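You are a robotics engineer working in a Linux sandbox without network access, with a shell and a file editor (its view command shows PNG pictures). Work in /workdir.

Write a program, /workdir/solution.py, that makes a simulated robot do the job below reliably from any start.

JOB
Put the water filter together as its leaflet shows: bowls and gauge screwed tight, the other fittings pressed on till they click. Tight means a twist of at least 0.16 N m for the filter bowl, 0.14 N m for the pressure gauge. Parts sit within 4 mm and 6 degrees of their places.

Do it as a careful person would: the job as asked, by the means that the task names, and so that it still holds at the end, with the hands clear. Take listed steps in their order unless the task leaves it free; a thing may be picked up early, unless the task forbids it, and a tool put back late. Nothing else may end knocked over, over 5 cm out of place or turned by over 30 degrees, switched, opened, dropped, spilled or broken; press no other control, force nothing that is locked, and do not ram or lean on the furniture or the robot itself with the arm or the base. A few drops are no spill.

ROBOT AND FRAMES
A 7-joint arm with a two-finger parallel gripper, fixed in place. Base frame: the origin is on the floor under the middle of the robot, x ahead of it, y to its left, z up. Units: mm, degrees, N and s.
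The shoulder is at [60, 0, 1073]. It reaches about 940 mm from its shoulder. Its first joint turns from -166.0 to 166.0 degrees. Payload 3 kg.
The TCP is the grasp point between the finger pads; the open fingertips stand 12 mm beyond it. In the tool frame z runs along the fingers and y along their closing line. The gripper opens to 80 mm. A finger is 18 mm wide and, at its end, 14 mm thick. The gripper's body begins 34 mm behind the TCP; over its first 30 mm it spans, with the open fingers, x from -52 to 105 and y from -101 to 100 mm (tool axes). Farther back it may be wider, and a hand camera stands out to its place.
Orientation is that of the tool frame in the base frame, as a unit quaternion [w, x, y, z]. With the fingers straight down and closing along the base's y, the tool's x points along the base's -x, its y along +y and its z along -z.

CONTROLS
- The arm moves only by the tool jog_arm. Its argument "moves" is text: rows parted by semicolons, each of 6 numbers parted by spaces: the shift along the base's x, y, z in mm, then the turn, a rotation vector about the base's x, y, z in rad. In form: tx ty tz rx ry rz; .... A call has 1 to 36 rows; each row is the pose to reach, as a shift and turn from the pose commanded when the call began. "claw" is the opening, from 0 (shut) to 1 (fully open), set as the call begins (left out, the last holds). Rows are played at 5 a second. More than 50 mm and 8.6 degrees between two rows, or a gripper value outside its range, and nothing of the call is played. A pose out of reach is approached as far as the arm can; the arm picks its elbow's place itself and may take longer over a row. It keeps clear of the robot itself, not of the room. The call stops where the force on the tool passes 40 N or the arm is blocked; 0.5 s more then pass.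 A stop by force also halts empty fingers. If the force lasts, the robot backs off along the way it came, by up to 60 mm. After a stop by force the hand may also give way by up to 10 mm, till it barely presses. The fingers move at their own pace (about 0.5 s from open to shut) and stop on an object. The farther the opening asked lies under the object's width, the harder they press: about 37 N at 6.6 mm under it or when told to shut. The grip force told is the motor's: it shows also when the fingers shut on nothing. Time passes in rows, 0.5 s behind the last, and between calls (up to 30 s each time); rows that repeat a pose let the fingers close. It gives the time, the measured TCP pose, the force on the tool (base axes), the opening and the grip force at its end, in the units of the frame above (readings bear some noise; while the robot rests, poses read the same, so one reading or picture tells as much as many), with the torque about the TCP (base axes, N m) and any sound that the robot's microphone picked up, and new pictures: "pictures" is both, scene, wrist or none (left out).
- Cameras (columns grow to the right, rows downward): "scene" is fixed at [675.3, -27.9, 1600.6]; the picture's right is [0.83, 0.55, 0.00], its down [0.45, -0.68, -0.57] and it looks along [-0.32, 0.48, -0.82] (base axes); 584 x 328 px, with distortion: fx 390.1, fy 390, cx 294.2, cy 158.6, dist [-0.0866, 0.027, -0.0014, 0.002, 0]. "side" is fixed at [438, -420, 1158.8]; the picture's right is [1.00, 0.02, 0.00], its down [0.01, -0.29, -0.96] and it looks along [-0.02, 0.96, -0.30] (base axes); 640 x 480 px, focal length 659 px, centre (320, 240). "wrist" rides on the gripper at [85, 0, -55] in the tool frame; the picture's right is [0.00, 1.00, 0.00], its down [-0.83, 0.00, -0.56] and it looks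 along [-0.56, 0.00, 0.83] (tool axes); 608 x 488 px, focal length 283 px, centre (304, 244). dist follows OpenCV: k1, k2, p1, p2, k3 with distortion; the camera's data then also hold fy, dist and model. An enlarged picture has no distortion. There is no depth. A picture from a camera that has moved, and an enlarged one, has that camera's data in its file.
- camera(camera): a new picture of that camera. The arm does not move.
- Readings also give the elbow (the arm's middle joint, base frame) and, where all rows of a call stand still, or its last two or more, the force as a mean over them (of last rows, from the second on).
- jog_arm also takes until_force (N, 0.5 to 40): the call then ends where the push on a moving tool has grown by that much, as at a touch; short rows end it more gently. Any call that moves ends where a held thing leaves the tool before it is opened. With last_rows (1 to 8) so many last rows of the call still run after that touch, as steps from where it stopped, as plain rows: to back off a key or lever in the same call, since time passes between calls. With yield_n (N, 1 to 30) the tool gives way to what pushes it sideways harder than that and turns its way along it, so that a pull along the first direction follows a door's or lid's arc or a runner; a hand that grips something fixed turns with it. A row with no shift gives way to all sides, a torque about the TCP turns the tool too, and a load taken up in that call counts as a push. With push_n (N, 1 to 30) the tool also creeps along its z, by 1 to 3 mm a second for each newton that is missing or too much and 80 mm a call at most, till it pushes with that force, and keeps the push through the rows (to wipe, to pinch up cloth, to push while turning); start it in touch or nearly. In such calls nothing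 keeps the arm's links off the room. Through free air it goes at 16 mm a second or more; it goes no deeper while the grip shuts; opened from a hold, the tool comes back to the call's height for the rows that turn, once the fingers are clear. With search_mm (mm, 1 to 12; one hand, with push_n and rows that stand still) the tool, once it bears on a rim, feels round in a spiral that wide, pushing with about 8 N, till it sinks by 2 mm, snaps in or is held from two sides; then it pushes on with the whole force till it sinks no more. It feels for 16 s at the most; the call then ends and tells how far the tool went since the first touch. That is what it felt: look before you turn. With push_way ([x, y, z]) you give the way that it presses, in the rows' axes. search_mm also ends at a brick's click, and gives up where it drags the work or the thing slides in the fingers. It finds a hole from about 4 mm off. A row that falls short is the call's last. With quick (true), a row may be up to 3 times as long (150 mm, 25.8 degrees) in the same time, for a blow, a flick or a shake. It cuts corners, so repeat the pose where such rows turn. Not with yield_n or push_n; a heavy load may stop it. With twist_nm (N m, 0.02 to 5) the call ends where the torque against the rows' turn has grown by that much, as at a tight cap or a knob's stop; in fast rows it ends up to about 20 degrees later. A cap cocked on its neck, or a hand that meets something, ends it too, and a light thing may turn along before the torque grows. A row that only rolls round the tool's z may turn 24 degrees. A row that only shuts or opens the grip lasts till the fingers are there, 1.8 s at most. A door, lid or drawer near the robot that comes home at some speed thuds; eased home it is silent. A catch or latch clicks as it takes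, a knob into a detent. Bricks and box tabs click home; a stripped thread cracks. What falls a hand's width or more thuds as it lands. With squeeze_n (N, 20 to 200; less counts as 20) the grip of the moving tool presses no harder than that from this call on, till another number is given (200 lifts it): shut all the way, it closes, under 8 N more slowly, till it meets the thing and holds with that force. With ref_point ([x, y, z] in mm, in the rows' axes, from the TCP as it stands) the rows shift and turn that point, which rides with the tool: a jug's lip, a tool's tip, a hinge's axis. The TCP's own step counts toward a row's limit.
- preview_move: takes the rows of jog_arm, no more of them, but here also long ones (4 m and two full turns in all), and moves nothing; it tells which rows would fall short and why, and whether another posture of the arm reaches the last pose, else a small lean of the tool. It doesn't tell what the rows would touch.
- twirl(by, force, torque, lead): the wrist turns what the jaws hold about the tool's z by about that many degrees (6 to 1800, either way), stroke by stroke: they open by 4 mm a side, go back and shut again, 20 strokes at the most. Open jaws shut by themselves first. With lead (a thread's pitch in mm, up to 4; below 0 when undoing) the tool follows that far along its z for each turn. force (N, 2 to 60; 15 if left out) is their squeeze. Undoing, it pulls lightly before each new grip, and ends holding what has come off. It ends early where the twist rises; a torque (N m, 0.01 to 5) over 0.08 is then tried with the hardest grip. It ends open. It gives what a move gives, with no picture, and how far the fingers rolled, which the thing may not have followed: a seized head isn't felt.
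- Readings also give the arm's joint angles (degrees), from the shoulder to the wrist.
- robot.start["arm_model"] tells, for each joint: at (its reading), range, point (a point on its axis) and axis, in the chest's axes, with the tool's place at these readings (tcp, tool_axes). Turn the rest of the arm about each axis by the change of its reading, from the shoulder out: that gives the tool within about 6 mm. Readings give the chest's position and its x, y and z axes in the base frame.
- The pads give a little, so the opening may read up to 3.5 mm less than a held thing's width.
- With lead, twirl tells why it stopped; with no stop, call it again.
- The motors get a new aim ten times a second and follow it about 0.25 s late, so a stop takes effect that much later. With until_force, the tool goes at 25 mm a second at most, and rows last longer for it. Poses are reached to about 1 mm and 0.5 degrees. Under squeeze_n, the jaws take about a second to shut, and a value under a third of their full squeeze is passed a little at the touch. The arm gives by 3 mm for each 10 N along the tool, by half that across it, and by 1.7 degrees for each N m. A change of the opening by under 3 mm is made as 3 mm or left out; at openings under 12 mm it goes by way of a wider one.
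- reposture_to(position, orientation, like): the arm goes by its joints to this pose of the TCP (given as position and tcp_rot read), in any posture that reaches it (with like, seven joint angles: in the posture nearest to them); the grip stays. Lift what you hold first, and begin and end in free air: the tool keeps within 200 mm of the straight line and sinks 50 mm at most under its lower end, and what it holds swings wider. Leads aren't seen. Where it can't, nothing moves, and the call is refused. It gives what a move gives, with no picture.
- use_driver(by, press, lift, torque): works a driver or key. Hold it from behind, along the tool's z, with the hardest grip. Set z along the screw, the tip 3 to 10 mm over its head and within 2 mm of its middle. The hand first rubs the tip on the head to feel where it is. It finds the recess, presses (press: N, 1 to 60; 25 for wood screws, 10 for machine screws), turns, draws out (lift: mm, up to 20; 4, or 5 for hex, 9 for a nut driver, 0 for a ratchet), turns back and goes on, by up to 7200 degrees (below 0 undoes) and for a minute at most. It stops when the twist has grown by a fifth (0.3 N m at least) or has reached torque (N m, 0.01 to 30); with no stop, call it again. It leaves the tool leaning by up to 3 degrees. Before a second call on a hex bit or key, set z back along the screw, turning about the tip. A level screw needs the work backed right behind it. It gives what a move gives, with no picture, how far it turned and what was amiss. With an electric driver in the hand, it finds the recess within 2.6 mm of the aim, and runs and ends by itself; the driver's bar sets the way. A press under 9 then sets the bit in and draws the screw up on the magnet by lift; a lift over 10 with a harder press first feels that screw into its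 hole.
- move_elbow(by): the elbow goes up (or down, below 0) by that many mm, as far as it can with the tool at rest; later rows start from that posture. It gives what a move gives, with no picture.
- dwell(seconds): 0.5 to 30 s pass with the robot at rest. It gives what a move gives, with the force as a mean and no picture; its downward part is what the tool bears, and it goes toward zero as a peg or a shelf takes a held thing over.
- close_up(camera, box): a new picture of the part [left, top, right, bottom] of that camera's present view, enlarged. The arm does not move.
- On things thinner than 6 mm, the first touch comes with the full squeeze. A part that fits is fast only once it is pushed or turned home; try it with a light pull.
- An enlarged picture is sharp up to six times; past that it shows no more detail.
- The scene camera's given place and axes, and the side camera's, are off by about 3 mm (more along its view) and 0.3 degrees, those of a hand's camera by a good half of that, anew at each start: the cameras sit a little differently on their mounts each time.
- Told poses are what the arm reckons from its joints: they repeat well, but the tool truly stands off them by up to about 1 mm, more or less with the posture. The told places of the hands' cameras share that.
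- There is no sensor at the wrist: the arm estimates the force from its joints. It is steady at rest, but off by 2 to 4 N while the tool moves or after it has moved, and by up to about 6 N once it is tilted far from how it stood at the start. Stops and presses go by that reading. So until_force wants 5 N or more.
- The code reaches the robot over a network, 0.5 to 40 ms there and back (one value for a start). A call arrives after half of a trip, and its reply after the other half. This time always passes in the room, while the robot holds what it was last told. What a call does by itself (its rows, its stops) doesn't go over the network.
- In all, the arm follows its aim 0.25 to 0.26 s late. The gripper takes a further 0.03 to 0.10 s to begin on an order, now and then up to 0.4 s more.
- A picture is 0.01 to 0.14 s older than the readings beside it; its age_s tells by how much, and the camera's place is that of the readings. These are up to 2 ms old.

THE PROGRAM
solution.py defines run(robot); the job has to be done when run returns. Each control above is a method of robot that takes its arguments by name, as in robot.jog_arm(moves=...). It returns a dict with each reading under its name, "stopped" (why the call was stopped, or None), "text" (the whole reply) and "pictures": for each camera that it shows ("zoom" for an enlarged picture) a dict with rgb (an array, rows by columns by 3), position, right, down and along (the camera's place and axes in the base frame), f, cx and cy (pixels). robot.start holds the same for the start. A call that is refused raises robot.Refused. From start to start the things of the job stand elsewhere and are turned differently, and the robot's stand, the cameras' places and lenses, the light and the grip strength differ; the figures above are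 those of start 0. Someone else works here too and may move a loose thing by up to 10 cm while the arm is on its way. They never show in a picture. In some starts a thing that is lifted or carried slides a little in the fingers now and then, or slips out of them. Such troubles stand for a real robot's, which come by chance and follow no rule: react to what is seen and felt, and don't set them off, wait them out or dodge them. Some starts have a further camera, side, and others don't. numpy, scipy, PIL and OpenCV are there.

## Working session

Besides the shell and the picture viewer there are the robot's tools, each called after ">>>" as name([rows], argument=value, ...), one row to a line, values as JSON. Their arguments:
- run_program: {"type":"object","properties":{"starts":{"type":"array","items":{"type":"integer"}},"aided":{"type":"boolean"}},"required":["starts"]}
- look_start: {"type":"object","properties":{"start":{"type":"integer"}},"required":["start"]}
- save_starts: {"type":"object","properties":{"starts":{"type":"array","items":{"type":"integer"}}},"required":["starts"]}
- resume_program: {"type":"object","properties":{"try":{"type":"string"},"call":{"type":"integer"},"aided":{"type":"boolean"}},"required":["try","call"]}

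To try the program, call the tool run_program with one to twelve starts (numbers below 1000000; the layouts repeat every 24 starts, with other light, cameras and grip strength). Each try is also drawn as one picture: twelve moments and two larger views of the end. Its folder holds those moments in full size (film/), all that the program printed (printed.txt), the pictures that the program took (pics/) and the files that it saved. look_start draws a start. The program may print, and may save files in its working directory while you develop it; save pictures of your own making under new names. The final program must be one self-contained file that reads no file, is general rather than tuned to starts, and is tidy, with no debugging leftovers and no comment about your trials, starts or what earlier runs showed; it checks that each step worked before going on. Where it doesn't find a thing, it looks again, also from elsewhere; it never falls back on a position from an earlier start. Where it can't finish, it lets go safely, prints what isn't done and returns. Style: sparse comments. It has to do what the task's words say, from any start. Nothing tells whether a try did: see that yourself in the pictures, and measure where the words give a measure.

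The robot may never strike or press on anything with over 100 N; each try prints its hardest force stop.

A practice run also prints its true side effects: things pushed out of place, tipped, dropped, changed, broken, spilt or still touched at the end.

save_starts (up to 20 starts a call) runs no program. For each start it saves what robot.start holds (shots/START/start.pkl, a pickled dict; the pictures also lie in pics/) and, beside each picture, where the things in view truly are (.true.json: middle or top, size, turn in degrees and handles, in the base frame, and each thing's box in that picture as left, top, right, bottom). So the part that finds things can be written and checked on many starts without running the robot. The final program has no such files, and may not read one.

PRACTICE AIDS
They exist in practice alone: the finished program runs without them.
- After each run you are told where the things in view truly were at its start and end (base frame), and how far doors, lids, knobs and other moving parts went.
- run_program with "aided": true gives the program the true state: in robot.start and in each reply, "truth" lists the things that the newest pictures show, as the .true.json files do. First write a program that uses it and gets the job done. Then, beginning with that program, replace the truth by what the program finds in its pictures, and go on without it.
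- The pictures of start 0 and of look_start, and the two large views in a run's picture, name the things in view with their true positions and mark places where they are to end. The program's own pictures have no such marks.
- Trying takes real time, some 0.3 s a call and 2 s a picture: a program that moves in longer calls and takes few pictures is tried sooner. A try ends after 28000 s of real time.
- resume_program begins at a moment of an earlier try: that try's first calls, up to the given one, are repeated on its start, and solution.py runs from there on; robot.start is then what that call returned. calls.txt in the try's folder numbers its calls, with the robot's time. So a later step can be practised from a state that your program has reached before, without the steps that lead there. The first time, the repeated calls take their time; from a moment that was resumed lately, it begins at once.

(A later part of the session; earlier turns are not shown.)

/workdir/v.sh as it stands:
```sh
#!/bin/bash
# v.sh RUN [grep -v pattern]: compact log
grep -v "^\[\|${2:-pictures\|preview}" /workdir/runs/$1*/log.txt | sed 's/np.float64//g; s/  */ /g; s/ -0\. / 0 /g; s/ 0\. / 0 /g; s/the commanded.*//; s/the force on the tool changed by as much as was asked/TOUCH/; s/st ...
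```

```bash
cd /workdir && for s in 180 181 182 183 184 185 186 187 188 189 190 191; do echo -n "$s: "; grep "fit seat inlet" runs/077_start$s/log.txt | sed 's/.*score \([^ ]*\).*\] \[.* \([-0-9.]*\) *\] err.*yaw/\1 d\2/' | tr '\n' '|'; echo; done; for s in 183 190 189; do echo == $s; W=150 ./v.sh 077_start$s | awk '/deliver inlet elbow seat/{p=1} /take spout/{p=0} p' | sed 's/ q\[[^]]*\]//' | grep -v "^ #.* n[0-9]* {} " | head -24; done
```

```text
180: 0.63>0.81 d-0.2 137.4/-43.0|0.72>0.79 d-1.1 136.4/-44.0|
181: 0.73>0.82 d1.3 133.7/-47.0|0.74>0.81 d0.6 133.1/-47.0|
182: 0.66>0.85 d1.9 86.2/-95.0|0.74>0.83 d-0.2 84.1/-96.0|
183: 0.72>0.85 d8.6 179.6/0.0|0.77>0.94 d10.2 -178.7/0.0|0.57>0.86 d-2.8 168.1/-11.0|0.76>0.86 d-1.4 169.6/-10.0|
184: 0.73>0.83 d1.4 134.5/-47.0|0.75>0.82 d0. 133.2/-47.0|
185: 0.68>0.86 d-1.3 134.3/-45.0|0.80>0.85 d-0.1 135.4/-45.0|
186: 0.75>0.86 d-1.6 133.6/-46.0|0.78>0.84 d-0.7 134.6/-46.0|
187: 0.71>0.85 d-0.8 134.9/-45.0|0.80>0.84 d-2.2 133.5/-45.0|
188: 0.70>0.85 d1.2 114.7/-67.0|0.80>0.83 d-0.7 112.8/-67.0|
189: 0.78>0.82 d1.1 139.5/-38.0|0.80>0.83 d2.6 141.0/-38.0|
190: 0.02>0.06 d106.9 -113.4/-56.0|0.72>0.86 d-0.5 139.2/-40.0|0.76>0.87 d0.5 140.3/-40.0|
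191: 0.64>0.81 d 111.2/-69.0|0.73>0.81 d0.5 111.9/-69.0|
== 183
deliver inlet elbow seat
 base True score 0.77 share 0.40 moved [ 2. -0.1 0 ] 0.1 err [0.2 1. 0 ] tilt 0.0/0 yaw -9.0/-9.0
 #563 n24 {uf: 8} p[319.6 532.5 812.9] F[0.3 0.0 2.0] w37.4 g40 
 base True score 0.72 share 0.16 moved [0.3 0.8 0 ] 0.0 err [0.5 1.8 0 ] tilt 0.0/0 yaw -9.1/-9.0
 in hand: err [ 0.1 1.2 -0.3] tilt 0.3/0 yaw 171.0/-9.0
 #565 n10 {uf: 6} p[320.6 532.5 800.3] F[-1.2 -1.2 1.0] w37.4 g40 row 8: TOUCH; 
 #566 n8 {push_n: 10 search_mm: 5} p[319.6 532.3 790.4] F[-1.9 -2.6 0.6] w37.2 g40 row 8: it sank and bears again or is held
 #567 n5 {push_n: 2} p[319.6 532.4 790.3] F[-1.5 -1.9 1.8] w37.2 g40 
 #568 n1 {claw: 0.6} p[319.5 532.4 789.1] F[-1.3 -1.3 -0.2] w48.1 g0 
 base True score 0.73 share 0.26 moved [0.2 0.1 0 ] 0.1 err [0.7 1.9 0 ] tilt 0.0/0 yaw -9.0/-9.0
 fit seat inlet elbow score 0.72>0.85 share 0.33 by [1.1 0.4 2. ] [-0. 0.1 8.6] err [ 0.2 1.5 0 ] tilt 0.1/0 yaw 179.6/0.0
TROUBLE the inlet elbow doesnt stand right on its stub
 #572 n1 {claw: 0.73} p[319.2 532.8 849.5] F[0.4 -2.3 -0.3] w58.2 g0 
 #574 n1 {position: [319.5999999999999 532.3 1110.0] like: [63.97603263938178 6.1686292823465285 0.0 104.93860961036421 -0.018371526464384502 68.85203
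survey
 base True score 0.78 share 0.47 moved [-2.6 -0.9 0 ] 0.0 err [-1.8 1. 0 ] tilt 0.0/0 yaw -9.0/-9.0
TROUBLE not to be seen: inlet elbow
 #588 n1 {claw: 0.85} p[323.8 429.4 1098.2] F[-2.1 -1.7 -0.2] w68.2 g0 
 #589 n1 {position: [324.13622244588834 429.8135536719417 1110.0] like: [58.39456288492243 -8.875434663700018 0.0 122.89063116619619 0.048094122172426
survey
 base True score 0.76 share 0.49 moved [-0.1 -0.4 0 ] 0.0 err [-2. 0.8 0 ] tilt 0.0/0 yaw -9.0/-9.0
 fit seat inlet elbow score 0.77>0.94 share 1.37 by [-0.3 -0.2 2.2] [ 0 0 10.2] err [-1. 0.7 0.2] tilt 0.0/0 yaw -178.7/0.0
 missing [] leaflets 1
take inlet elbow at [318. 533.7 780.2] -> seat cost 10.2 lean 3737 grip 1
== 190
deliver inlet elbow seat
 base True score 0.78 share 0.31 moved [1.8 1.3 0 ] 0.1 err [0.7 1.5 0 ] tilt 0.0/0 yaw -40.3/-40.0
 #659 n12 {uf: 8} p[352.2 556.1 809.4] F[-0.2 -1.7 3.5] w37.4 g42 
 base True score 0.69 share 0.17 moved [0.2 0.4 0 ] 0.1 err [0.9 1.9 0 ] tilt 0.0/0 yaw -40.4/-40.0
 in hand: err [ 7. 9.7 -9.4] tilt 0.2/48 yaw 139.8/-45.0
 #661 n10 {uf: 6} p[352.8 556.7 784.2] F[-1.5 -0.2 3.0] w37.4 g42 
 #662 n5 {push_n: 2} p[353.0 556.6 784.9] F[-0.7 -0.4 2.2] w37.4 g42 
 #663 n1 {claw: 0.6} p[353.0 556.6 784.9] F[-0.8 -0.4 2.3] w47.5 g0 
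 base True score 0.77 share 0.26 moved [-0.1 -0.5 0 ] 0.1 err [0.8 1.5 0 ] tilt 0.0/0 yaw -40.3/-40.0
 fit seat inlet elbow score 0.02>0.06 share 0.22 by [-0.3 0 4.8] [ 0 -0. 106.9] err [56.8 44.2 42.8] tilt 0.0/91 yaw -113.4/-56.0
TROUBLE the inlet elbow doesnt stand right on its stub
 #667 n1 {claw: 0.72} p[352.8 556.4 844.6] F[0.4 -0.8 1.8] w57.6 g0 
 #669 n1 {position: [353.00000000000006 556.6 1110.0] like: [62.221560157899766 12.904237752991273 0.0 95.87863251823154 -0.05266557473292239 71.29870
survey
 base True score 0.75 share 0.47 moved [-2. -1.4 0 ] 0.1 err [-1.3 0 0. ] tilt 0.0/0 yaw -40.3/-40.0
 refind inlet elbow True doubts 2 moved [-44. -47.5 -24.8] 129.7 err [-1.5 -0.1 0 ] tilt 90.0/91 yaw 123.4/-56.0
 missing [] leaflets 1
take inlet elbow at [297.5 501.9 740. ] -> table cost 14.8 lean 2252 grip 5
 #682 n1 {claw: 0.6} p[343.1 395.5 1098.3] F[-0.5 0.6 2.3] w47.5 g0 
 follow inlet elbow True score 0.90 share 0.71 moved [1.9 1.5 0 ] 0.3 err [ 0.4 1.5 0 ] tilt 90.0/91 yaw 123.1/-56.0
 #686 n15 {uf: 8} p[293.0 500.1 747.8] F[0.1 -1.1 2.0] w47.5 g0 
 #687 n4 {claw: 0 squeeze_n: 60} p[293.0 500.0 747.7] F[0.0 -1.0 2.1] w37.1 g42 
deliver inlet elbow table
 #690 n16 {uf: 6} p[185.3 647.0 756.7] F[0.4 -0.5 4.7] w37.1 g42 row 16: TOUCH; 
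== 189
deliver inlet elbow seat
 base True score 0.78 share 0.30 moved [0.1 1.1 0 ] 0.1 err [ 0.2 -1.3 0 ] tilt 0.0/0 yaw -41.6/-42.0
 #568 n11 {uf: 8} p[301.2 536.7 809.9] F[2.4 -1.1 3.2] w37.2 g42 
 base True score 0.67 share 0.17 moved [ 0.1 -0.1 0 ] 0.0 err [ 0.2 -1.4 0 ] tilt 0.0/0 yaw -41.6/-42.0
 in hand: err [-0.1 -1.2 -0.4] tilt 0.2/0 yaw 138.6/-39.0
 #570 n10 {uf: 6} p[300.3 536.9 796.9] F[-0.6 -1.8 3.8] w37.2 g42 row 8: TOUCH; 
 #571 n8 {push_n: 10 search_mm: 5} p[300.3 536.8 788.1] F[1.1 -1.5 3.4] w37.2 g42 row 8: it sank and bears again or is hel
 #572 n5 {push_n: 2} p[300.3 536.7 788.4] F[2.4 -1.5 2.4] w37.2 g42 
 #573 n1 {claw: 0.6} p[300.2 536.7 788.4] F[2.4 -1.4 2.6] w48.4 g0 
 base True score 0.76 share 0.27 moved [-0. 0.1 0 ] 0.0 err [ 0.2 -1.2 0 ] tilt 0.0/0 yaw -41.6/-42.0
 fit seat inlet elbow score 0.78>0.82 share 0.33 by [0.3 0.1 1.1] [-0. 0 1.1] err [-0. -0.9 -0.9] tilt 0.0/0 yaw 139.5/-38.0
 #576 n4 {claw: 0 squeeze_n: 20} p[300.0 536.7 848.2] F[1.8 0.0 2.7] w0.0 g16 
 #577 n20 {uf: 6} p[300.3 536.8 809.7] F[0.9 -0.4 3.9] w0.0 g17 row 15: TOUCH; 
 #578 n8 {push_n: 10} p[300.2 536.8 809.5] F[0.2 -1.2 10.0] w0.0 g17 
 #579 n8 {push_n: 17} p[300.1 536.9 809.3] F[-0.7 -2.2 16.9] w0.0 g17 
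 #580 n8 {push_n: 24} p[299.8 536.7 808.6] F[-2.5 -5.9 24.6] w0.0 g16 heard: snap
 #581 n5 {push_n: 2} p[300.0 537.5 809.6] F[0.9 -1.1 2.5] w0.0 g17 
 #582 n1 {claw: 0.6} p[300.0 537.5 809.6] F[1.0 -1.2 2.4] w47.6 g0 
 base True score 0.73 share 0.33 moved [-0. 0.1 0 ] 0.0 err [ 0.2 -1.1 0 ] tilt 0.0/0 yaw -41.6/-42.0
 fit seat inlet elbow score 0.80>0.83 share 0.36 by [0.3 0.1 0.1] [-0. 0 2.6] err [-0.2 -0.9 0.1] tilt 0.0/0 yaw 141.0/-38.0
```

```bash
cd /workdir; ls; wc -l prog/*.py; awk 'length>120' prog/*.py | head; diff -r prog prog_v9 && echo same; cat build.sh
```

```text
__pycache__
an.py
bench.py
bench_make.py
build.sh
col.py
dev
e.py
e1.py
e_fix1.py
geo1.py
geo2.py
h.py
h2.py
hold.py
hs.py
hs2.py
ih.py
inc.py
lay.py
lg.sh
lk.py
m.py
mc.py
mc_make.py
mcv.py
mk.sh
mont.py
pd.py
pd2.py
pics
prog
prog_v1
prog_v2
prog_v3
prog_v4
prog_v5
prog_v6
prog_v7
prog_v8
prog_v9
ps.py
pt.py
pv.py
pv2.py
resume.py
runs
shots
sl.py
solution.py
src
st.py
start0
sub.py
t1.py
t10.py
t11.py
t12.py
t13.py
t14.py
t15.py
t16.py
t17.py
t18.py
t19.py
t2.py
t20.py
t21.py
t22.py
t23.py
t24.py
t25.py
t26.py
t27.py
t28.py
t29.py
t3.py
t30.py
t31.py
t32.py
t33.py
t34.py
t35.py
t36.py
t37.py
t38.py
t39.py
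t4.py
t40.py
t41.py
t42.py
t43.py
t5.py
t6.py
t7.py
t70.py
t71.py
t72.py
t73.py
t74.py
t75.py
t76.py
t77.py
t78.py
t79.py
t8.py
t80.py
t81.py
t82.py
t83.py
t84.py
t85.py
t86.py
t9.py
tmp
tr.sh
v.sh
vt.py
why.py
wv.py
  164 prog/a_geo.py
  215 prog/b_things.py
  365 prog/c_vision.py
   69 prog/d_arm.py
  199 prog/e_plan.py
  184 prog/f_hand.py
  296 prog/g_world.py
  369 prog/h_job.py
 1861 total
same
#!/bin/bash
# build.sh [dev files...]: concatenates prog/*.py (and dev files) into solution.py
cd /workdir
python3 - "$@" <<'PY'
import sys,glob
parts=[open(f).read().strip('\n') for f in sorted(glob.glob('prog/*.py'))+sys.argv[1:]]
open('solution.py','w').write('\n\n\n'.join(parts)+'\n')
PY
python3 -m py_compile solution.py
```

```bash
cd /workdir; cat prog/a_geo.py prog/b_things.py prog/c_vision.py
```

```text
"""Puts the water filter together, finding everything with the wrist camera.

Lengths are in mm. A pose is a 4x4 matrix; a part's frame lies in the middle of
its open end, with z along its axis.
"""
from contextlib import suppress
from dataclasses import dataclass, field, replace
from functools import cached_property, reduce
from itertools import product

import cv2
import numpy as np
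from scipy.ndimage import maximum_filter1d
from scipy.spatial.transform import Rotation, Slerp

TABLE = 730.0
X, Y, Z = np.eye(3)
inv = np.linalg.inv
norm = np.linalg.norm


class Trouble(Exception):
    """Something went otherwise than planned."""


class FellShort(Trouble):
    """The arm's joints didn't allow a move."""


# ---------------------------------------------------------------- geometry

def dot(a, b):
    return np.einsum("...i,...i", a, b)


def largest(v):
    return reduce(np.maximum, np.moveaxis(v, -1, 0))


def unit(v):
    return v / (np.sqrt(dot(v, v))[..., None] + 1e-12)


def rotation(vector):
    return Rotation.from_rotvec(vector).as_matrix()


def rotvec(R):
    return Rotation.from_matrix(R).as_rotvec()


def pose(R, p):
    R, p = np.asarray(R, float), np.asarray(p, float)
    T = np.zeros(np.broadcast_shapes(R.shape[:-2], p.shape[:-1]) + (4, 4))
    T[..., :3, :3], T[..., :3, 3], T[..., 3, 3] = R, p, 1
    return T


def shift(x=0.0, y=0.0, z=0.0):
    return pose(np.eye(3), np.stack(np.broadcast_arrays(x, y, z), -1))


def turn(axis, degrees):
    return pose(rotation(np.radians(degrees)[..., None] * axis), np.zeros(3))


def apply(T, points):
    return np.asarray(points, float) @ np.swapaxes(T[..., :3, :3], -1, -2) + (
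        T[:3, 3] if T.ndim == 2 else T[..., None, :3, 3])


def angle(a, b):
    return np.degrees(np.arccos(np.clip(dot(unit(a), unit(b)), -1, 1)))


def heading(v):
    return np.degrees(np.arctan2(v[1], v[0]))


def apart(A, B):
    """The distance and the angle between poses."""
    return (norm(A[..., :3, 3] - B[..., :3, 3], axis=-1),
            np.degrees(norm(rotvec(A[..., :3, :3] @ np.swapaxes(B[..., :3, :3], -1, -2)), axis=-1)))


def tool_pose(reading):
    w, x, y, z = reading["tcp_rot"]
    return pose(Rotation.from_quat([x, y, z, w]).as_matrix(), reading["position"])


DOWN = turn(Y, 180)


@dataclass(eq=False)
class Solid:
    """A box, or a cylinder along its z."""
    frame: np.ndarray
    half: np.ndarray
    is_round: bool = False
    colour: str = None
    rims: bool = True

    def moved(self, T):
        return Solid(T @ self.frame, self.half, self.is_round, self.colour, self.rims)

    def grown(self, mm):
        return Solid(self.frame, self.half + mm, self.is_round)

    def entry(self, origins, ways):
        """How far along each ray the solid begins; inf for a miss."""
        R = inv(self.frame[:3, :3]).T
        o, d = (origins - self.frame[:3, 3]) @ R / self.half, ways @ R / self.half + 1e-12
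        o, d = np.broadcast_arrays(o, d)
        near, far = (-np.sign(d) - o) / d, (np.sign(d) - o) / d
        if self.is_round:
            a, b, c = (dot(u[..., :2], v[..., :2]) for u, v in ((d, d), (o, d), (o, o)))
            square = b * b - a * (c - 1)
            root = np.sqrt(np.abs(square)) * np.sign(square)
            near[..., :2], far[..., :2] = ((-b - root) / a)[..., None], ((-b + root) / a)[..., None]
        near, far = largest(near), -largest(-far)
        return np.where((near < far) & (far > 0), near, np.inf)

    def surface(self, step):
        sides = [np.linspace(-1, 1, int(2 * h / step) + 2) for h in self.half]
        grid = np.stack(np.meshgrid(*sides), -1).reshape(-1, 3)
        grid = grid[np.abs(grid).max(1) > 0.999]
        if self.is_round:
            grid[:, :2] = unit(grid[:, :2]) * np.abs(grid[:, :2]).max(1, keepdims=True)
        return apply(self.frame, grid * self.half)


def rod(radius, start, end, colour=None, rims=True):
    start, end = np.array(start, float), np.array(end, float)
    z = unit(end - start)
    x = unit(np.cross(z, X if abs(z[1]) > 0.9 else Y))
    frame = pose(np.stack([x, np.cross(z, x), z], 1), (start + end) / 2)
    return Solid(frame, np.array([radius, radius, norm(end - start) / 2]), True, colour, rims)


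def post(radius, low, high, colour=None, x=0, y=0):
    return rod(radius, (x, y, low), (x, y, high), colour)


def block(low, high):
    low, high = np.array(low, float), np.array(high, float)
    return Solid(shift(*(low + high) / 2), np.abs(high - low) / 2)


def skin(solids, step):
    """Points on the outside of the solids."""
    points = np.concatenate([solid.surface(step) for solid in solids])
    for solid in solids:
        depth = solid.half * ([0.7, 0.7, 1] if solid.is_round else 1) - np.abs(apply(inv(solid.frame), points))
        points = points[depth.min(1) < 1]
    return points[np.unique(np.round(points / step * 2), axis=0, return_index=True)[1]]


def border(block_, colour):
    """The edges of a block's top, each as start, end, outward way and the colour inside."""
    corners = apply(block_.frame, block_.half * [(-1, -1, 1), (1, -1, 1), (1, 1, 1), (-1, 1, 1)])
    return [(a, b, unit(np.cross(b - a, block_.frame[:3, 2])), colour)
            for a, b in zip(corners, np.roll(corners, -1, 0))]


# ---------------------------------------------------------------- the things

@dataclass(eq=False)
class Kind:
    """A thing's shape. It is spotted by its marks, foremost the first, or by `upright` ones if it has such."""
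    name: str
    marks: list
    details: list = field(default_factory=list)
    rests: list = field(default_factory=lambda: [UPRIGHT])
    edges: list = field(default_factory=list)
    count: int = 1
    is_round: bool = False
    reversible: bool = False
    slack: float = 3.0
    sure: float = 0.5
    headings: int = 24
    grips: list = field(default_factory=list)
    upright: list = None

    @property
    def solids(self):
        return self.marks + self.details

    def looks(self, T):
        """The marks and the details as they show in this pose."""
        return (self.upright, []) if self.upright and T[2, 2] > 0.9 else (self.marks, self.details)

    @cached_property
    def middle(self):
        spans = [apply(solid.frame, [-solid.half, solid.half]) for solid in self.solids]
        return (np.min(spans, (0, 1)) + np.max(spans, (0, 1))) / 2

    @property
    def is_squat(self):
        return self.middle[2] < 20

    @cached_property
    def skin(self):
        return skin(self.solids, 8)

    @cached_property
    def perches(self):
        """Poses at rest on top of other things."""
        lifts = (16, 32, 48, 60, 95, 132, 160) if self.is_squat else (16, 32, 48)
        return [shift(z=lift) @ rest for rest in self.rests for lift in lifts]

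    @cached_property
    def tumbles(self):
        """Poses at any tilt, as when leaning on other things."""
        tilts = range(0, 91 if self.reversible else 181, 30 if self.is_squat or not self.is_round else 15)
        tilted = [turn(Y, tilt) @ turn(Z, spin) for tilt in tilts
                  for spin in ((0,) if self.is_round or tilt % 180 == 0 else (0, 90, 180, 270))]
        return [shift(z=lift - apply(T, self.skin)[:, 2].min()) @ T for T in tilted for lift in (0, 16, 32, 48)]

    @cached_property
    def symmetries(self):
        if not self.is_round:
            return UPRIGHT[None]
        spins = turn(Z, np.arange(24) * 15)
        flip = shift(*2 * self.middle) @ DOWN
        return np.concatenate([spins, flip @ spins]) if self.reversible else spins


@dataclass(eq=False)
class Grip:
    """A spot to close the fingers on, along the frame's y. They may close by `give` under its width."""
    frame: np.ndarray
    width: float
    cost: float = 0.0
    exact: bool = True
    give: float = 6.0


@dataclass(eq=False)
class Thing:
    kind: Kind
    pose: np.ndarray
    seat: "Seat" = None
    turned: float = 0.0
    doubts: int = 0

    @property
    def solids(self):
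        return [solid.moved(self.pose) for solid in self.kind.solids]

    @property
    def middle(self):
        return apply(self.pose, self.kind.middle)

    def trouble(self, what):
        self.doubts += 1
        return Trouble(f"the {self.kind.name} {what}")


UPRIGHT = np.eye(4)


def round_part(name, radius, height, marks, details, levels, count=1, reversible=False):
    rests = [UPRIGHT, shift(z=radius) @ turn(Y, 90)] + [shift(z=height) @ DOWN] * (not reversible)
    grips = [Grip(shift(z=level), 2 * radius, 0.4 * rank) for rank, level in enumerate(levels)]
    return Kind(name, marks, details, rests, count=count, is_round=True, reversible=reversible, grips=grips)


def cartridge(name, colour):
    return round_part(name, 19, 95, [post(19, 0, 95, colour)], [], (79, 85, 68, 48), reversible=True)


def fitting(name, radius, height, colour):
    details = [post(radius - 1.5, height - 1.5, height, colour), BORE]
    return round_part(name, radius, height, [post(radius, 0, height - 1.5, colour)], details,
                      (height - 8, height - 11, 5))


BORE = post(6.5, -0.2, 0.2, "dark")
SEAL = round_part("seal", 15, 12, [post(15, 0, 12, "red")], [], (11.5, 13.5, 6), count=3, reversible=True)
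SEDIMENT = cartridge("sediment cartridge", "white")
CARBON = cartridge("carbon cartridge", "black")
CERAMIC = cartridge("ceramic cartridge", "orange")
BOWL = round_part("filter bowl", 28.5, 132, [post(29, 0, 18, "blue"), post(28.2, 18, 132, "clear")], [],
                  (119, 124, 105, 66, 30, 10), count=3)
BOWL.upright = [post(28.2, 131, 132, "clear"), post(29, 0, 18, "bluish"), post(28.2, 18, 131)]
GAUGE = round_part("pressure gauge", 15, 28, [post(13, 27.8, 28.3, "white"), post(15, 0, 24, "black")],
                   [post(15.1, 24, 26.5), BORE], (17, 21, 14, 6))
KNOB = fitting("tap knob", 15, 24, "green")
CAP = fitting("drain cap", 11, 20, "red")
ELBOW = Kind("inlet elbow", [post(12, 0, 30.5, "blue"), rod(5, (11, 0, 24), (26, 0, 24), "blue")],
             [post(10.5, 30.5, 32, "blue")],
             [shift(z=12) @ turn(Y, 17) @ turn(X, side) for side in (90, -90)] + [UPRIGHT],
             grips=[Grip(turn(Z, skew) @ shift(7, 0, 21) @ turn(Z, side), 38, exact=not skew)
                    for skew in (0, 17, -17) for side in (90, -90)]
             + [Grip(shift(z=16) @ turn(X, side) @ turn(Z, flip), 32, 0.5, exact=False)
                for side in (90, -90) for flip in (0, 180)])
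ARCH = [(0, 0, 115), (3.4, 0, 128), (12.5, 0, 137), (25, 0, 140.5),
        (40, 0, 140.5), (52.5, 0, 137), (61.6, 0, 128), (65, 0, 115)]
SPOUT = Kind("spout",
             [post(12, 27.5, 28.5, "steel")] + [rod(5.2, a, b, "steel", rims=False) for a, b in zip(ARCH, ARCH[1:])],
             [post(12, 0, 27.5, "mirror"), rod(5.2, (0, 0, 28.5), ARCH[0], "mirror", rims=False),
              rod(5.2, ARCH[-1], (65, 0, 96), "mirror", rims=False)],
             [shift(z=11.5)] + [shift(z=12) @ turn(X, side) for side in (93, -93)],
             headings=72,
             grips=[Grip(shift(x, 0, level) @ turn(Z, way + side), 10.4, exact=not way)
                    for x, level, way in ((4, 125, 0), (0, 60, 90)) for side in (0, 180)])
HOLDER = Kind("spout holder", [], [block((-30, -33, 0), (85, 33, 11)), post(6, 11, 25)])

DECK, NECK, FRONT_ROW, BACK_ROW = 32.0, 48.0, -42.0, 26.0
STUBS = {"green": 52, "red": 0, "blue": -104, "black": -52, "white": 104}
POSTS = {"white": -85, "black": 0, "orange": 85}
BASE = Kind("filter base",
            [post(16.4, DECK, DECK + 0.5, colour, x, FRONT_ROW) for colour, x in STUBS.items()]
            + [post(24.25, DECK, NECK - 1.5, "white", x, BACK_ROW) for x in POSTS.values()],
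            [post(6.2, DECK, DECK + 14, None, x, FRONT_ROW) for x in STUBS.values()]
            + [post(6.5, DECK, 80, None, x, BACK_ROW) for x in POSTS.values()]
            + [block((-127, -67, 0), (127, 67, DECK))],
            edges=[edge for colour, x in POSTS.items()
                   for edge in border(block((x - 20, -16.2, DECK), (x + 20, -7.2, DECK + 0.5)), colour)],
            slack=6, sure=0.45, headings=90,
            grips=[Grip(shift(0, BACK_ROW, NECK - 1) @ turn(Z, side), 48.5) for side in (0, 180)])
POST_ROW = block((-100, BACK_ROW - 15, 0), (100, BACK_ROW + 15, 83))


@dataclass(eq=False)
class Seat:
    """A part's place on the base. It meets its post `lead_in` above that, its thread `thread` above."""
    kind: Kind
    place: np.ndarray
    lead_in: float
    thread: float = 0.0
    turns: float = 0.0
    clicks: bool = False

    @property
    def is_fast(self):
        return self.clicks or self.turns > 0


def front_seat(kind, colour, heading=0, **how):
    return Seat(kind, shift(STUBS[colour], FRONT_ROW, DECK) @ turn(Z, heading), 14, **how)


STEPS = [
    [Seat(SEAL, shift(x, BACK_ROW, NECK), 32) for x in POSTS.values()],
    [Seat(kind, shift(x, BACK_ROW, NECK + 12), 20) for kind, x in zip((SEDIMENT, CARBON, CERAMIC), POSTS.values())],
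    [Seat(BOWL, shift(x, BACK_ROW, DECK), 16, thread=8, turns=2) for x in sorted(POSTS.values(), key=abs)],
    [front_seat(GAUGE, "black", thread=6, turns=3)],
    [front_seat(CAP, "red", clicks=True)],
    [front_seat(KNOB, "green", clicks=True), front_seat(ELBOW, "blue", 180, clicks=True)],
    [front_seat(SPOUT, "white", clicks=True)],
]
SEATS = [seat for step in STEPS for seat in step]
PARTS = [CERAMIC, SEDIMENT, CARBON, BOWL, SEAL, KNOB, CAP, ELBOW, GAUGE, SPOUT]

LEAN = shift(z=5) @ turn(X, 61)
LEAFLET = Kind("leaflet", [Solid(LEAN @ shift(195, 12, -1), np.array([10, 10, 1]), colour="white")],
               [block((-210, 0, -3), (210, 297, 0)).moved(LEAN), block((-210, 20, 0), (210, 193, 25))],
               edges=[edge for k, edge in enumerate(border(block((-210, 0, -3), (210, 90, 0)).moved(LEAN), "white"))
                      if k != 2],
               count=2, slack=7, sure=0.65, headings=180)
LIDS = [Kind("jar lid", [post(27.5, 0, 16, colour)], count=8, is_round=True) for colour in ("red", "yellow")]


def fingers(opening):
    """Solids that cover the two fingers, in the tool's frame."""
    pad = block((-9, 0, -7), (9, 14, 12))
    shank = block((-10.5, -7, -12), (10.5, 7, 10)).moved(shift(y=13, z=-13) @ turn(X, 35))
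    root = block((-11, 8, -34), (11, 27, -18))
    return [solid.moved(turn(Z, side) @ shift(y=opening / 2)) for side in (0, 180) for solid in (pad, shank, root)]


PALM = block((-19, -100, -55), (19, 100, -36))
HAND = [block((-21, -102, -55), (21, 102, -34)), block((-26, -102, -78), (26, 102, -55)),
        block((-31, -96, -105), (31, 96, -78)), block((-52, -17, -82), (-29, 17, -40)),
        block((-15, -15, -12), (15, 15, 12)).moved(shift(93, 0, -66) @ turn(Y, -34)),
        rod(7, (30, 0, -93), (84, 0, -71)), post(45, -165, -105), block((-40, -90, -146), (40, -30, -106))]


# ---------------------------------------------------------------- vision

# Bounds on log(red/green), log(blue/green) and the brightest channel.
COLOURS = {
    "red": ((0.6, 2.5), (-0.42, 0.2), (30, 999)),
    "orange": ((0.29, 0.72), (-1.0, -0.41), (65, 999)),
    "yellow": ((-0.03, 0.36), (-2.5, -0.55), (80, 999)),
< truncated lines 387-480 >
... * out + half * steps[:, None] * axis, axis, out,
                               2 * half / n * (limb > 0), solid.colour))
            if solid.rims:
                facing = end * height > half
                arc = np.where(facing, np.pi - limb, limb)
                around = arc * steps[:, None] + np.pi * facing
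                out = np.cos(around) * front + np.sin(around) * side
                along = np.cross(axis, out)
                point = middle + radius * out + end * half * axis
                away = radius * out + end * half * axis
                pieces.append((point, along, away, 2 * arc * radius / n, solid.colour))
    for start, end, out, colour in edges:
        pieces.append(((start + end) / 2 + steps[:, None] * (end - start) / 2, unit(end - start), out,
                       norm(end - start) / n, colour))
    points, along, out, length = (
        np.concatenate([np.broadcast_to(piece[k], (len(poses), n, 3)) for piece in pieces], 1) for k in range(4))
    across = np.cross(along, unit(points - eye))
    length = length[..., 0] * np.sqrt(dot(across, across))
    across = unit(across) * np.sign(dot(across, out))[..., None]
    colours = np.repeat([piece[4] for piece in pieces], n)
    return apply(poses, points), across @ poses[:, :3, :3].transpose(0, 2, 1), length, colours


def bounds_of(colours):
    names, index = np.unique(colours, return_inverse=True)
    return np.array([limits(name) for name in names])[index]


def agreement(view, points, outward, bounds, slack):
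    """How well each point lies between the thing's colour and another, from 0 to 1."""
    inner, outer = (shades(view.sample(view.project(points + side * slack * outward)[0])) for side in (-1, 1))
    contrast = np.minimum(1, norm(inner - outer, axis=-1) / 0.16)
    # Green is the only colour that the table and the base never take on.
    strictness = np.where(bounds[..., 1, 0] < 0, 0.9, 0.35)
    return likeness(inner, bounds) * contrast * (1 - strictness * likeness(outer, bounds))


def seen_outline(kind, T, view, others, n=20):
    """The part of the outline that nothing hides and that has no like colour behind it."""
    solids = sum(kind.looks(T), [])
    points, outward, length, colours = outline(solids, kind.edges, T[None], view.eye, n)
    points, outward, length = points[0], outward[0], length[0]
    pixels, depth = view.project(points)
    seen = view.within(pixels) & (length > 1e-3)
    aside = outward * np.maximum(0.8, 1.5 * depth / view.f)[:, None]
    rays = np.stack([points, points + aside, points - aside]) - view.eye
    own = [solid.moved(T) for solid in solids]
    for solid in own + others:
        middle = solid.frame[:3, 3] - view.eye
        if norm(np.cross(unit(rays[1]), middle), axis=1).min() < norm(solid.half) + 3:
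            entry = solid.entry(view.eye, rays)
            seen &= entry[0] > 1 - (1.2 if solid in own else 2.5) / depth
            if solid not in own:
                seen &= (entry[1] > 1 - 3 / depth) & ((entry[2] == np.inf) | (colours != solid.colour))
            seen &= (entry[1] == np.inf) | (colours != solid.colour)
    return points[seen], outward[seen], length[seen], colours[seen]


def find_edges(view, points, outward, colours, reach):
    """For each point the plane through the eye and the nearest fitting edge, and its weight."""
    pixels, depth = view.project(points)
    rays = unit(points - view.eye)
    along = unit(view.project(points + 0.1 * np.cross(rays, outward))[0] - pixels)
    normal = along[:, ::-1] * [1, -1]
    normal *= np.sign((normal * (view.project(points + 0.1 * outward)[0] - pixels)).sum(1, keepdims=True))
    spread = np.maximum(reach * view.f / depth, 1.5)[:, None]
    span = int(min(1.6 * spread.max(), 60)) + 4
    steps = np.arange(-span, span + 1)
    profile = view.sample(pixels[:, None] + steps[:, None] * normal[:, None])
    like = likeness(shades(profile), bounds_of(colours)[:, None])
    change = norm(profile[:, 3:-1] - profile[:, 1:-3], axis=-1) / (profile[:, 2:-2].max(-1) + 40)
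    slope = norm(profile[:, 3:-1] - profile[:, 1:-3], axis=-1)
    merit = np.minimum(change, 0.15 + 0.2 * change) * (0.1 + like[:, :-4]) * (1 - 0.6 * like[:, 4:])
    merit[:, 1:-1] *= (slope[:, 1:-1] >= slope[:, :-2]) & (slope[:, 1:-1] >= slope[:, 2:])
    merit *= np.exp(-(steps[2:-2] / spread) ** 2)
    best = merit[:, 1:-1].argmax(1) + 1
    rows = np.arange(len(best))
    before, at, after = (slope[rows, best + k] for k in (-1, 0, 1))
    offset = steps[best + 2] + np.clip(0.5 * (after - before) / (2 * at - before - after + 1e-6), -0.5, 0.5)
    found = pixels + offset[:, None] * normal
    planes = unit(np.cross(view.rays(found), view.rays(found + along)))
    return planes, np.minimum(1, merit[rows, best] / 0.1)


def fit(kind, T, views, others, reach, spread=RESTING, frame=None):
    """Moves the pose onto the edges in the views, by about `spread` (mm, degrees) in `frame`."""
    if frame is None:
        frame = shift(*Thing(kind, T).middle)
    stiffness = np.diag(1 / (np.array(spread) * np.repeat([1, np.pi / 180], 3)) ** 2)
    local, move = inv(frame) @ T, np.zeros(6)
    stiffness[3:, 3:] += 1e6 * kind.is_round * np.outer(local[:3, 2], local[:3, 2])
    for scale in (1, 0.6, 0.3, 0.15):
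        data = []
        for view in views:
            points, outward, length, colours = seen_outline(kind, T, view, others + view.fingers)
            if len(points):
                planes, weight = find_edges(view, points, outward, colours, reach * scale)
                pixel = view.project(points)[1] / view.f
                data.append((apply(inv(T), points), planes @ frame[:3, :3], planes @ (view.eye - frame[:3, 3]),
                             pixel, weight * np.minimum(1, length / pixel / 3)))
        if not data:
            break
        points, planes, level, pixel, weight = map(np.concatenate, zip(*data))
        for _ in range(4):
            arms = apply(pose(rotation(move[3:]), np.zeros(3)) @ local, points)
            miss = level - ((arms + move[:3]) * planes).sum(1)
            J = np.hstack([planes, np.cross(arms, planes)])
            trust = weight / (1 + (miss / np.maximum(0.6 * pixel, reach * scale / 3)) ** 2) / (0.8 * pixel) ** 2
            move += np.linalg.solve(J.T * trust @ J + stiffness, J.T @ (trust * miss) - stiffness @ move)
        T = frame @ pose(rotation(move[3:]), move[:3]) @ local
    return T


def judge(kind, T, views, others):
    """How well the views bear the pose out (0 to 1), and the length and the share of outline that they show."""
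    good = total = share = 0.0
    for view in views:
        points, outward, length, colours = seen_outline(kind, T, view, others + view.fingers)
        if len(points):
            slack = np.maximum(1.2, 1.6 * view.project(points)[1] / view.f)[:, None]
            good += length @ agreement(view, points, outward, bounds_of(colours), slack)
            total += length.sum()
            share += length.sum() / outline(sum(kind.looks(T), []), kind.edges, T[None], view.eye, 4)[2].sum()
    return good / (total + 10), total, share


def best_fit(kind, starts, views, others, *how):
    """The best of the fits from several starts, and its score."""
    fits = [fit(kind, T, views, others, *how) for T in starts]
    return max(((T, judge(kind, T, views, others)[0]) for T in fits), key=lambda entry: entry[1])


def rough_scores(kind, poses, view, n):
    """How well the view shows the marks in each pose, by n points on each piece of outline."""
    scores = []
    for batch in np.array_split(poses, len(poses) // 500 + 1):
        points, outward, length, colours = outline(kind.looks(poses[0])[0], kind.edges, batch, view.eye, n)
        good = agreement(view, points, outward, bounds_of(colours), kind.slack)
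        shown = length * view.within(view.project(points)[0])
        scores.append((good * shown).sum(1) / np.maximum(shown.sum(1), 0.6 * length.sum(1)))
    return np.concatenate(scores)


def guesses(kind, rest, view, others, region):
    """Likely poses of a thing that rests this way, from the patches of its colour."""
    marks = kind.looks(rest)[0]
    anchor = apply(rest, marks[0].frame[:3, 3])
    level = TABLE + anchor[2]
    pixel = max(view.eye[2] - level, 60) / view.f
    like = likeness(shades(view.rgb), limits(marks[0].colour))
    near, wide = (cv2.GaussianBlur(like, (0, 0), min(30, k * marks[0].half[0] / pixel)) for k in (0.6, 1.8))
    stands_out = near - 0.8 * wide
    step = max(1, round(kind.slack / pixel))
    pixels = np.argwhere(near[::step, ::step] > 0.015)[:, ::-1] * step
    pixels = pixels[np.argsort(-stands_out[pixels[:, 1], pixels[:, 0]])]
    rays = view.rays(pixels)
    distance = (level - view.eye[2]) / np.minimum(rays[:, 2], -1e-3)
    spots = view.eye + rays * distance[:, None]
    free = region(spots[:, :2])
    for solid in others + view.fingers:
        if solid.colour != "clear":
            free[free] = solid.entry(view.eye, rays[free]) > distance[free] + 3
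    count = 1 if kind.is_round and abs(rest[2, 2]) > 0.9 else kind.headings
    spots = spots[free][:max(8000, 30000 // count)]
    turned = turn(Z, np.arange(count) * 360 / count) @ shift(*-anchor) @ rest
    alike = apply(turned, [mark.frame[:3, 3] for mark in marks if mark.colour == marks[0].colour])
    merit = np.zeros((len(spots), count))
    for way, mark in np.ndindex(alike.shape[:2]):
        column, row = np.clip(view.project(spots + alike[way, mark])[0].round(), 0, view.size - 1).astype(int).T
        merit[:, way] += stands_out[row, column] * ((mark == 0) + 1 / alike.shape[1])
    spot, way = np.unravel_index(np.argsort(-merit, None)[:max(30000, 1000 * count)], merit.shape)
    poses = shift(*spots[spot].T) @ turned[way]
    for n, keep in ((2, 1500), (8, 300)):
        if len(poses):
            poses = poses[np.argsort(-rough_scores(kind, poses, view, n))[:keep]]
    return poses


def overlaps(thing, others):
    """Whether the thing would stand inside another. It may stand on a block or around a post."""
    core = np.array([apply(s.frame, [(0, 0, -0.6 * s.half[2]), (0, 0, 0), (0, 0, 0.6 * s.half[2])])
                     for s in thing.solids[:2]]).reshape(-1, 3)
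    grow = min(thing.kind.solids[0].half[0], 15) / 2
    sizes = (0.8 * s.half + grow if s.colour and s.half[2] > 1 else s.half * (not s.is_round) for s in others)
    return any((np.abs(apply(inv(s.frame), core)) < size).all(1).any() for s, size in zip(others, sizes))


def candidates(kind, rests, count, views, others, region):
    """The likeliest distinct poses for each way of resting, with their rough scores in the two best views."""
    for rest in rests:
        poses = np.concatenate([guesses(kind, rest, view, others, region) for view in views])
        if not len(poses):
            continue
        scores = np.sort([rough_scores(kind, poses, view, 8) for view in views], 0)[-2:].mean(0)
        middles = apply(poses, kind.middle[None])[:, 0]
        for _ in range(count):
            if scores.max() > 0.15:
                best = scores.argmax()
                yield poses[best], scores[best]
                alike = np.trace(poses[:, :3, :3] @ poses[best, :3, :3].T, axis1=1, axis2=2) > 2.5
                scores[alike & (norm(middles - middles[best], axis=1) < 4 * kind.slack)] = 0


def detect(kind, count, views, others, region, hints=(), thorough=False):
    """Up to `count` things of a kind that the views show in a region of the table, the surest first."""
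    starts = [(T, RESTING, 0) for T in hints]
    starts += [(T, RESTING, 0) for T, _ in candidates(kind, kind.rests, count + 3, views, others, region)]
    for rests, spread, handicap in ((kind.perches, PERCHED, 0.05), (kind.tumbles, TUMBLED, 0.12)) * thorough:
        odd = sorted(candidates(kind, rests, 2, views, others, region), key=lambda entry: -entry[1])
        starts += [(T, spread, handicap) for T, _ in odd[:len(rests)]]
    least, rated = kind.sure - 0.1 * (thorough or len(hints) > 0), []
    for start, spread, handicap in starts:
        T = fit(kind, start, views, others, 2 * kind.slack, spread)
        if max(apart(T, start)) > 2:
            T = fit(kind, T, views, others, 2 * kind.slack, spread)
        score, length, _ = judge(kind, T, views, others)
        if score - handicap > least and apply(T, kind.skin)[:, 2].min() > TABLE - 4:
            rated.append(((score - handicap - least + 0.05) * length, Thing(kind, T)))
    found = []
    for _, thing in sorted(rated, key=lambda entry: -entry[0]):
        if len(found) < count and not overlaps(thing, others + [s for t in found for s in t.solids]):
            found.append(thing)
    return found


def wood_gains(views, middle):
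    """For each cell of the table the gains that undo the light there, as told by the wood's colour."""
    pixels = [view.project(CELLS)[0] for view in views]
    casts = np.log(np.array([view.sample(p) + 1 for view, p in zip(views, pixels)]) / WOOD)
    # Sunlight makes the wood brighter and warmer, but leaves these two blends of the channels alone.
    blends = casts @ np.array([(18, -26, 8), (0, 5.6, -8)]).T
    seen = np.array([view.within(p) for view, p in zip(views, pixels)])
    near = seen & (np.abs(blends[..., 0]) < 1.8) & (norm(CELLS[..., :2] - middle, axis=-1) < 250)
    wood = seen & (norm(blends - np.median(blends[near], 0), axis=-1) < 1)
    wood = wood * cv2.GaussianBlur(wood.mean(0), (0, 0), 1.2) ** 3
    cast = usual = np.median(casts[near], 0)
    for _ in range(3):
        weight = wood / (1 + (norm(casts - cast, axis=-1) / 0.3) ** 2)
        sums = (weight[..., None] * np.insert(casts - usual, 3, 1, -1)).sum(0)
        sums = cv2.GaussianBlur(sums, (0, 0), 2.5) + 0.1 * cv2.GaussianBlur(sums, (0, 0), 8)
        cast = usual + sums[..., :3] / (sums[..., 3:] + 0.005)
    # Paler things than wood gain less in brightness.
    return np.exp(0.4 * (cast - usual).mean(-1, keepdims=True) - cast)


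def white_gain(view, opening):
    """The gains that make the fingers' white a neutral grey."""
    spots = [(8.7, side * (opening / 2 + 12), z) for side in (-1, 1) for z in np.arange(-3, 6)]
    return 165 / np.median(view.sample(view.project(apply(view.tool, spots))[0]), 0).reshape(1, 1, 3)


def camera_offset(view, opening):
    """How far the camera stands off its told place (tool axes), from the edges of the pads."""
    lines = [((8.7, 9.5, -5), (8.7, 9.5, 6), Y), ((-7, 8.2, -6.2), (7, 8.2, -6.2), Y),
             ((8.7, 1.5, 9.3), (8.7, 7, 9.3), Z), ((-8.7, 1.5, -6.2), (-8.7, 7, -6.2), -X)]
    edges = [((np.array(a) + Y * opening / 2) * mirror, (np.array(b) + Y * opening / 2) * mirror, out * mirror, "pad")
             for a, b, out in lines for mirror in ((1, 1, 1), (1, -1, 1))]
    pads = Kind("pads", [], edges=edges)
    view.fingers = []
    T = view.tool
    for reach in (4, 1):
        T = fit(pads, T, [view], [], reach, (10, 10, 10, 0.01, 0.01, 0.01), T)
    return (inv(T) @ view.tool)[:3, 3], judge(pads, T, [view], [])[0]
```

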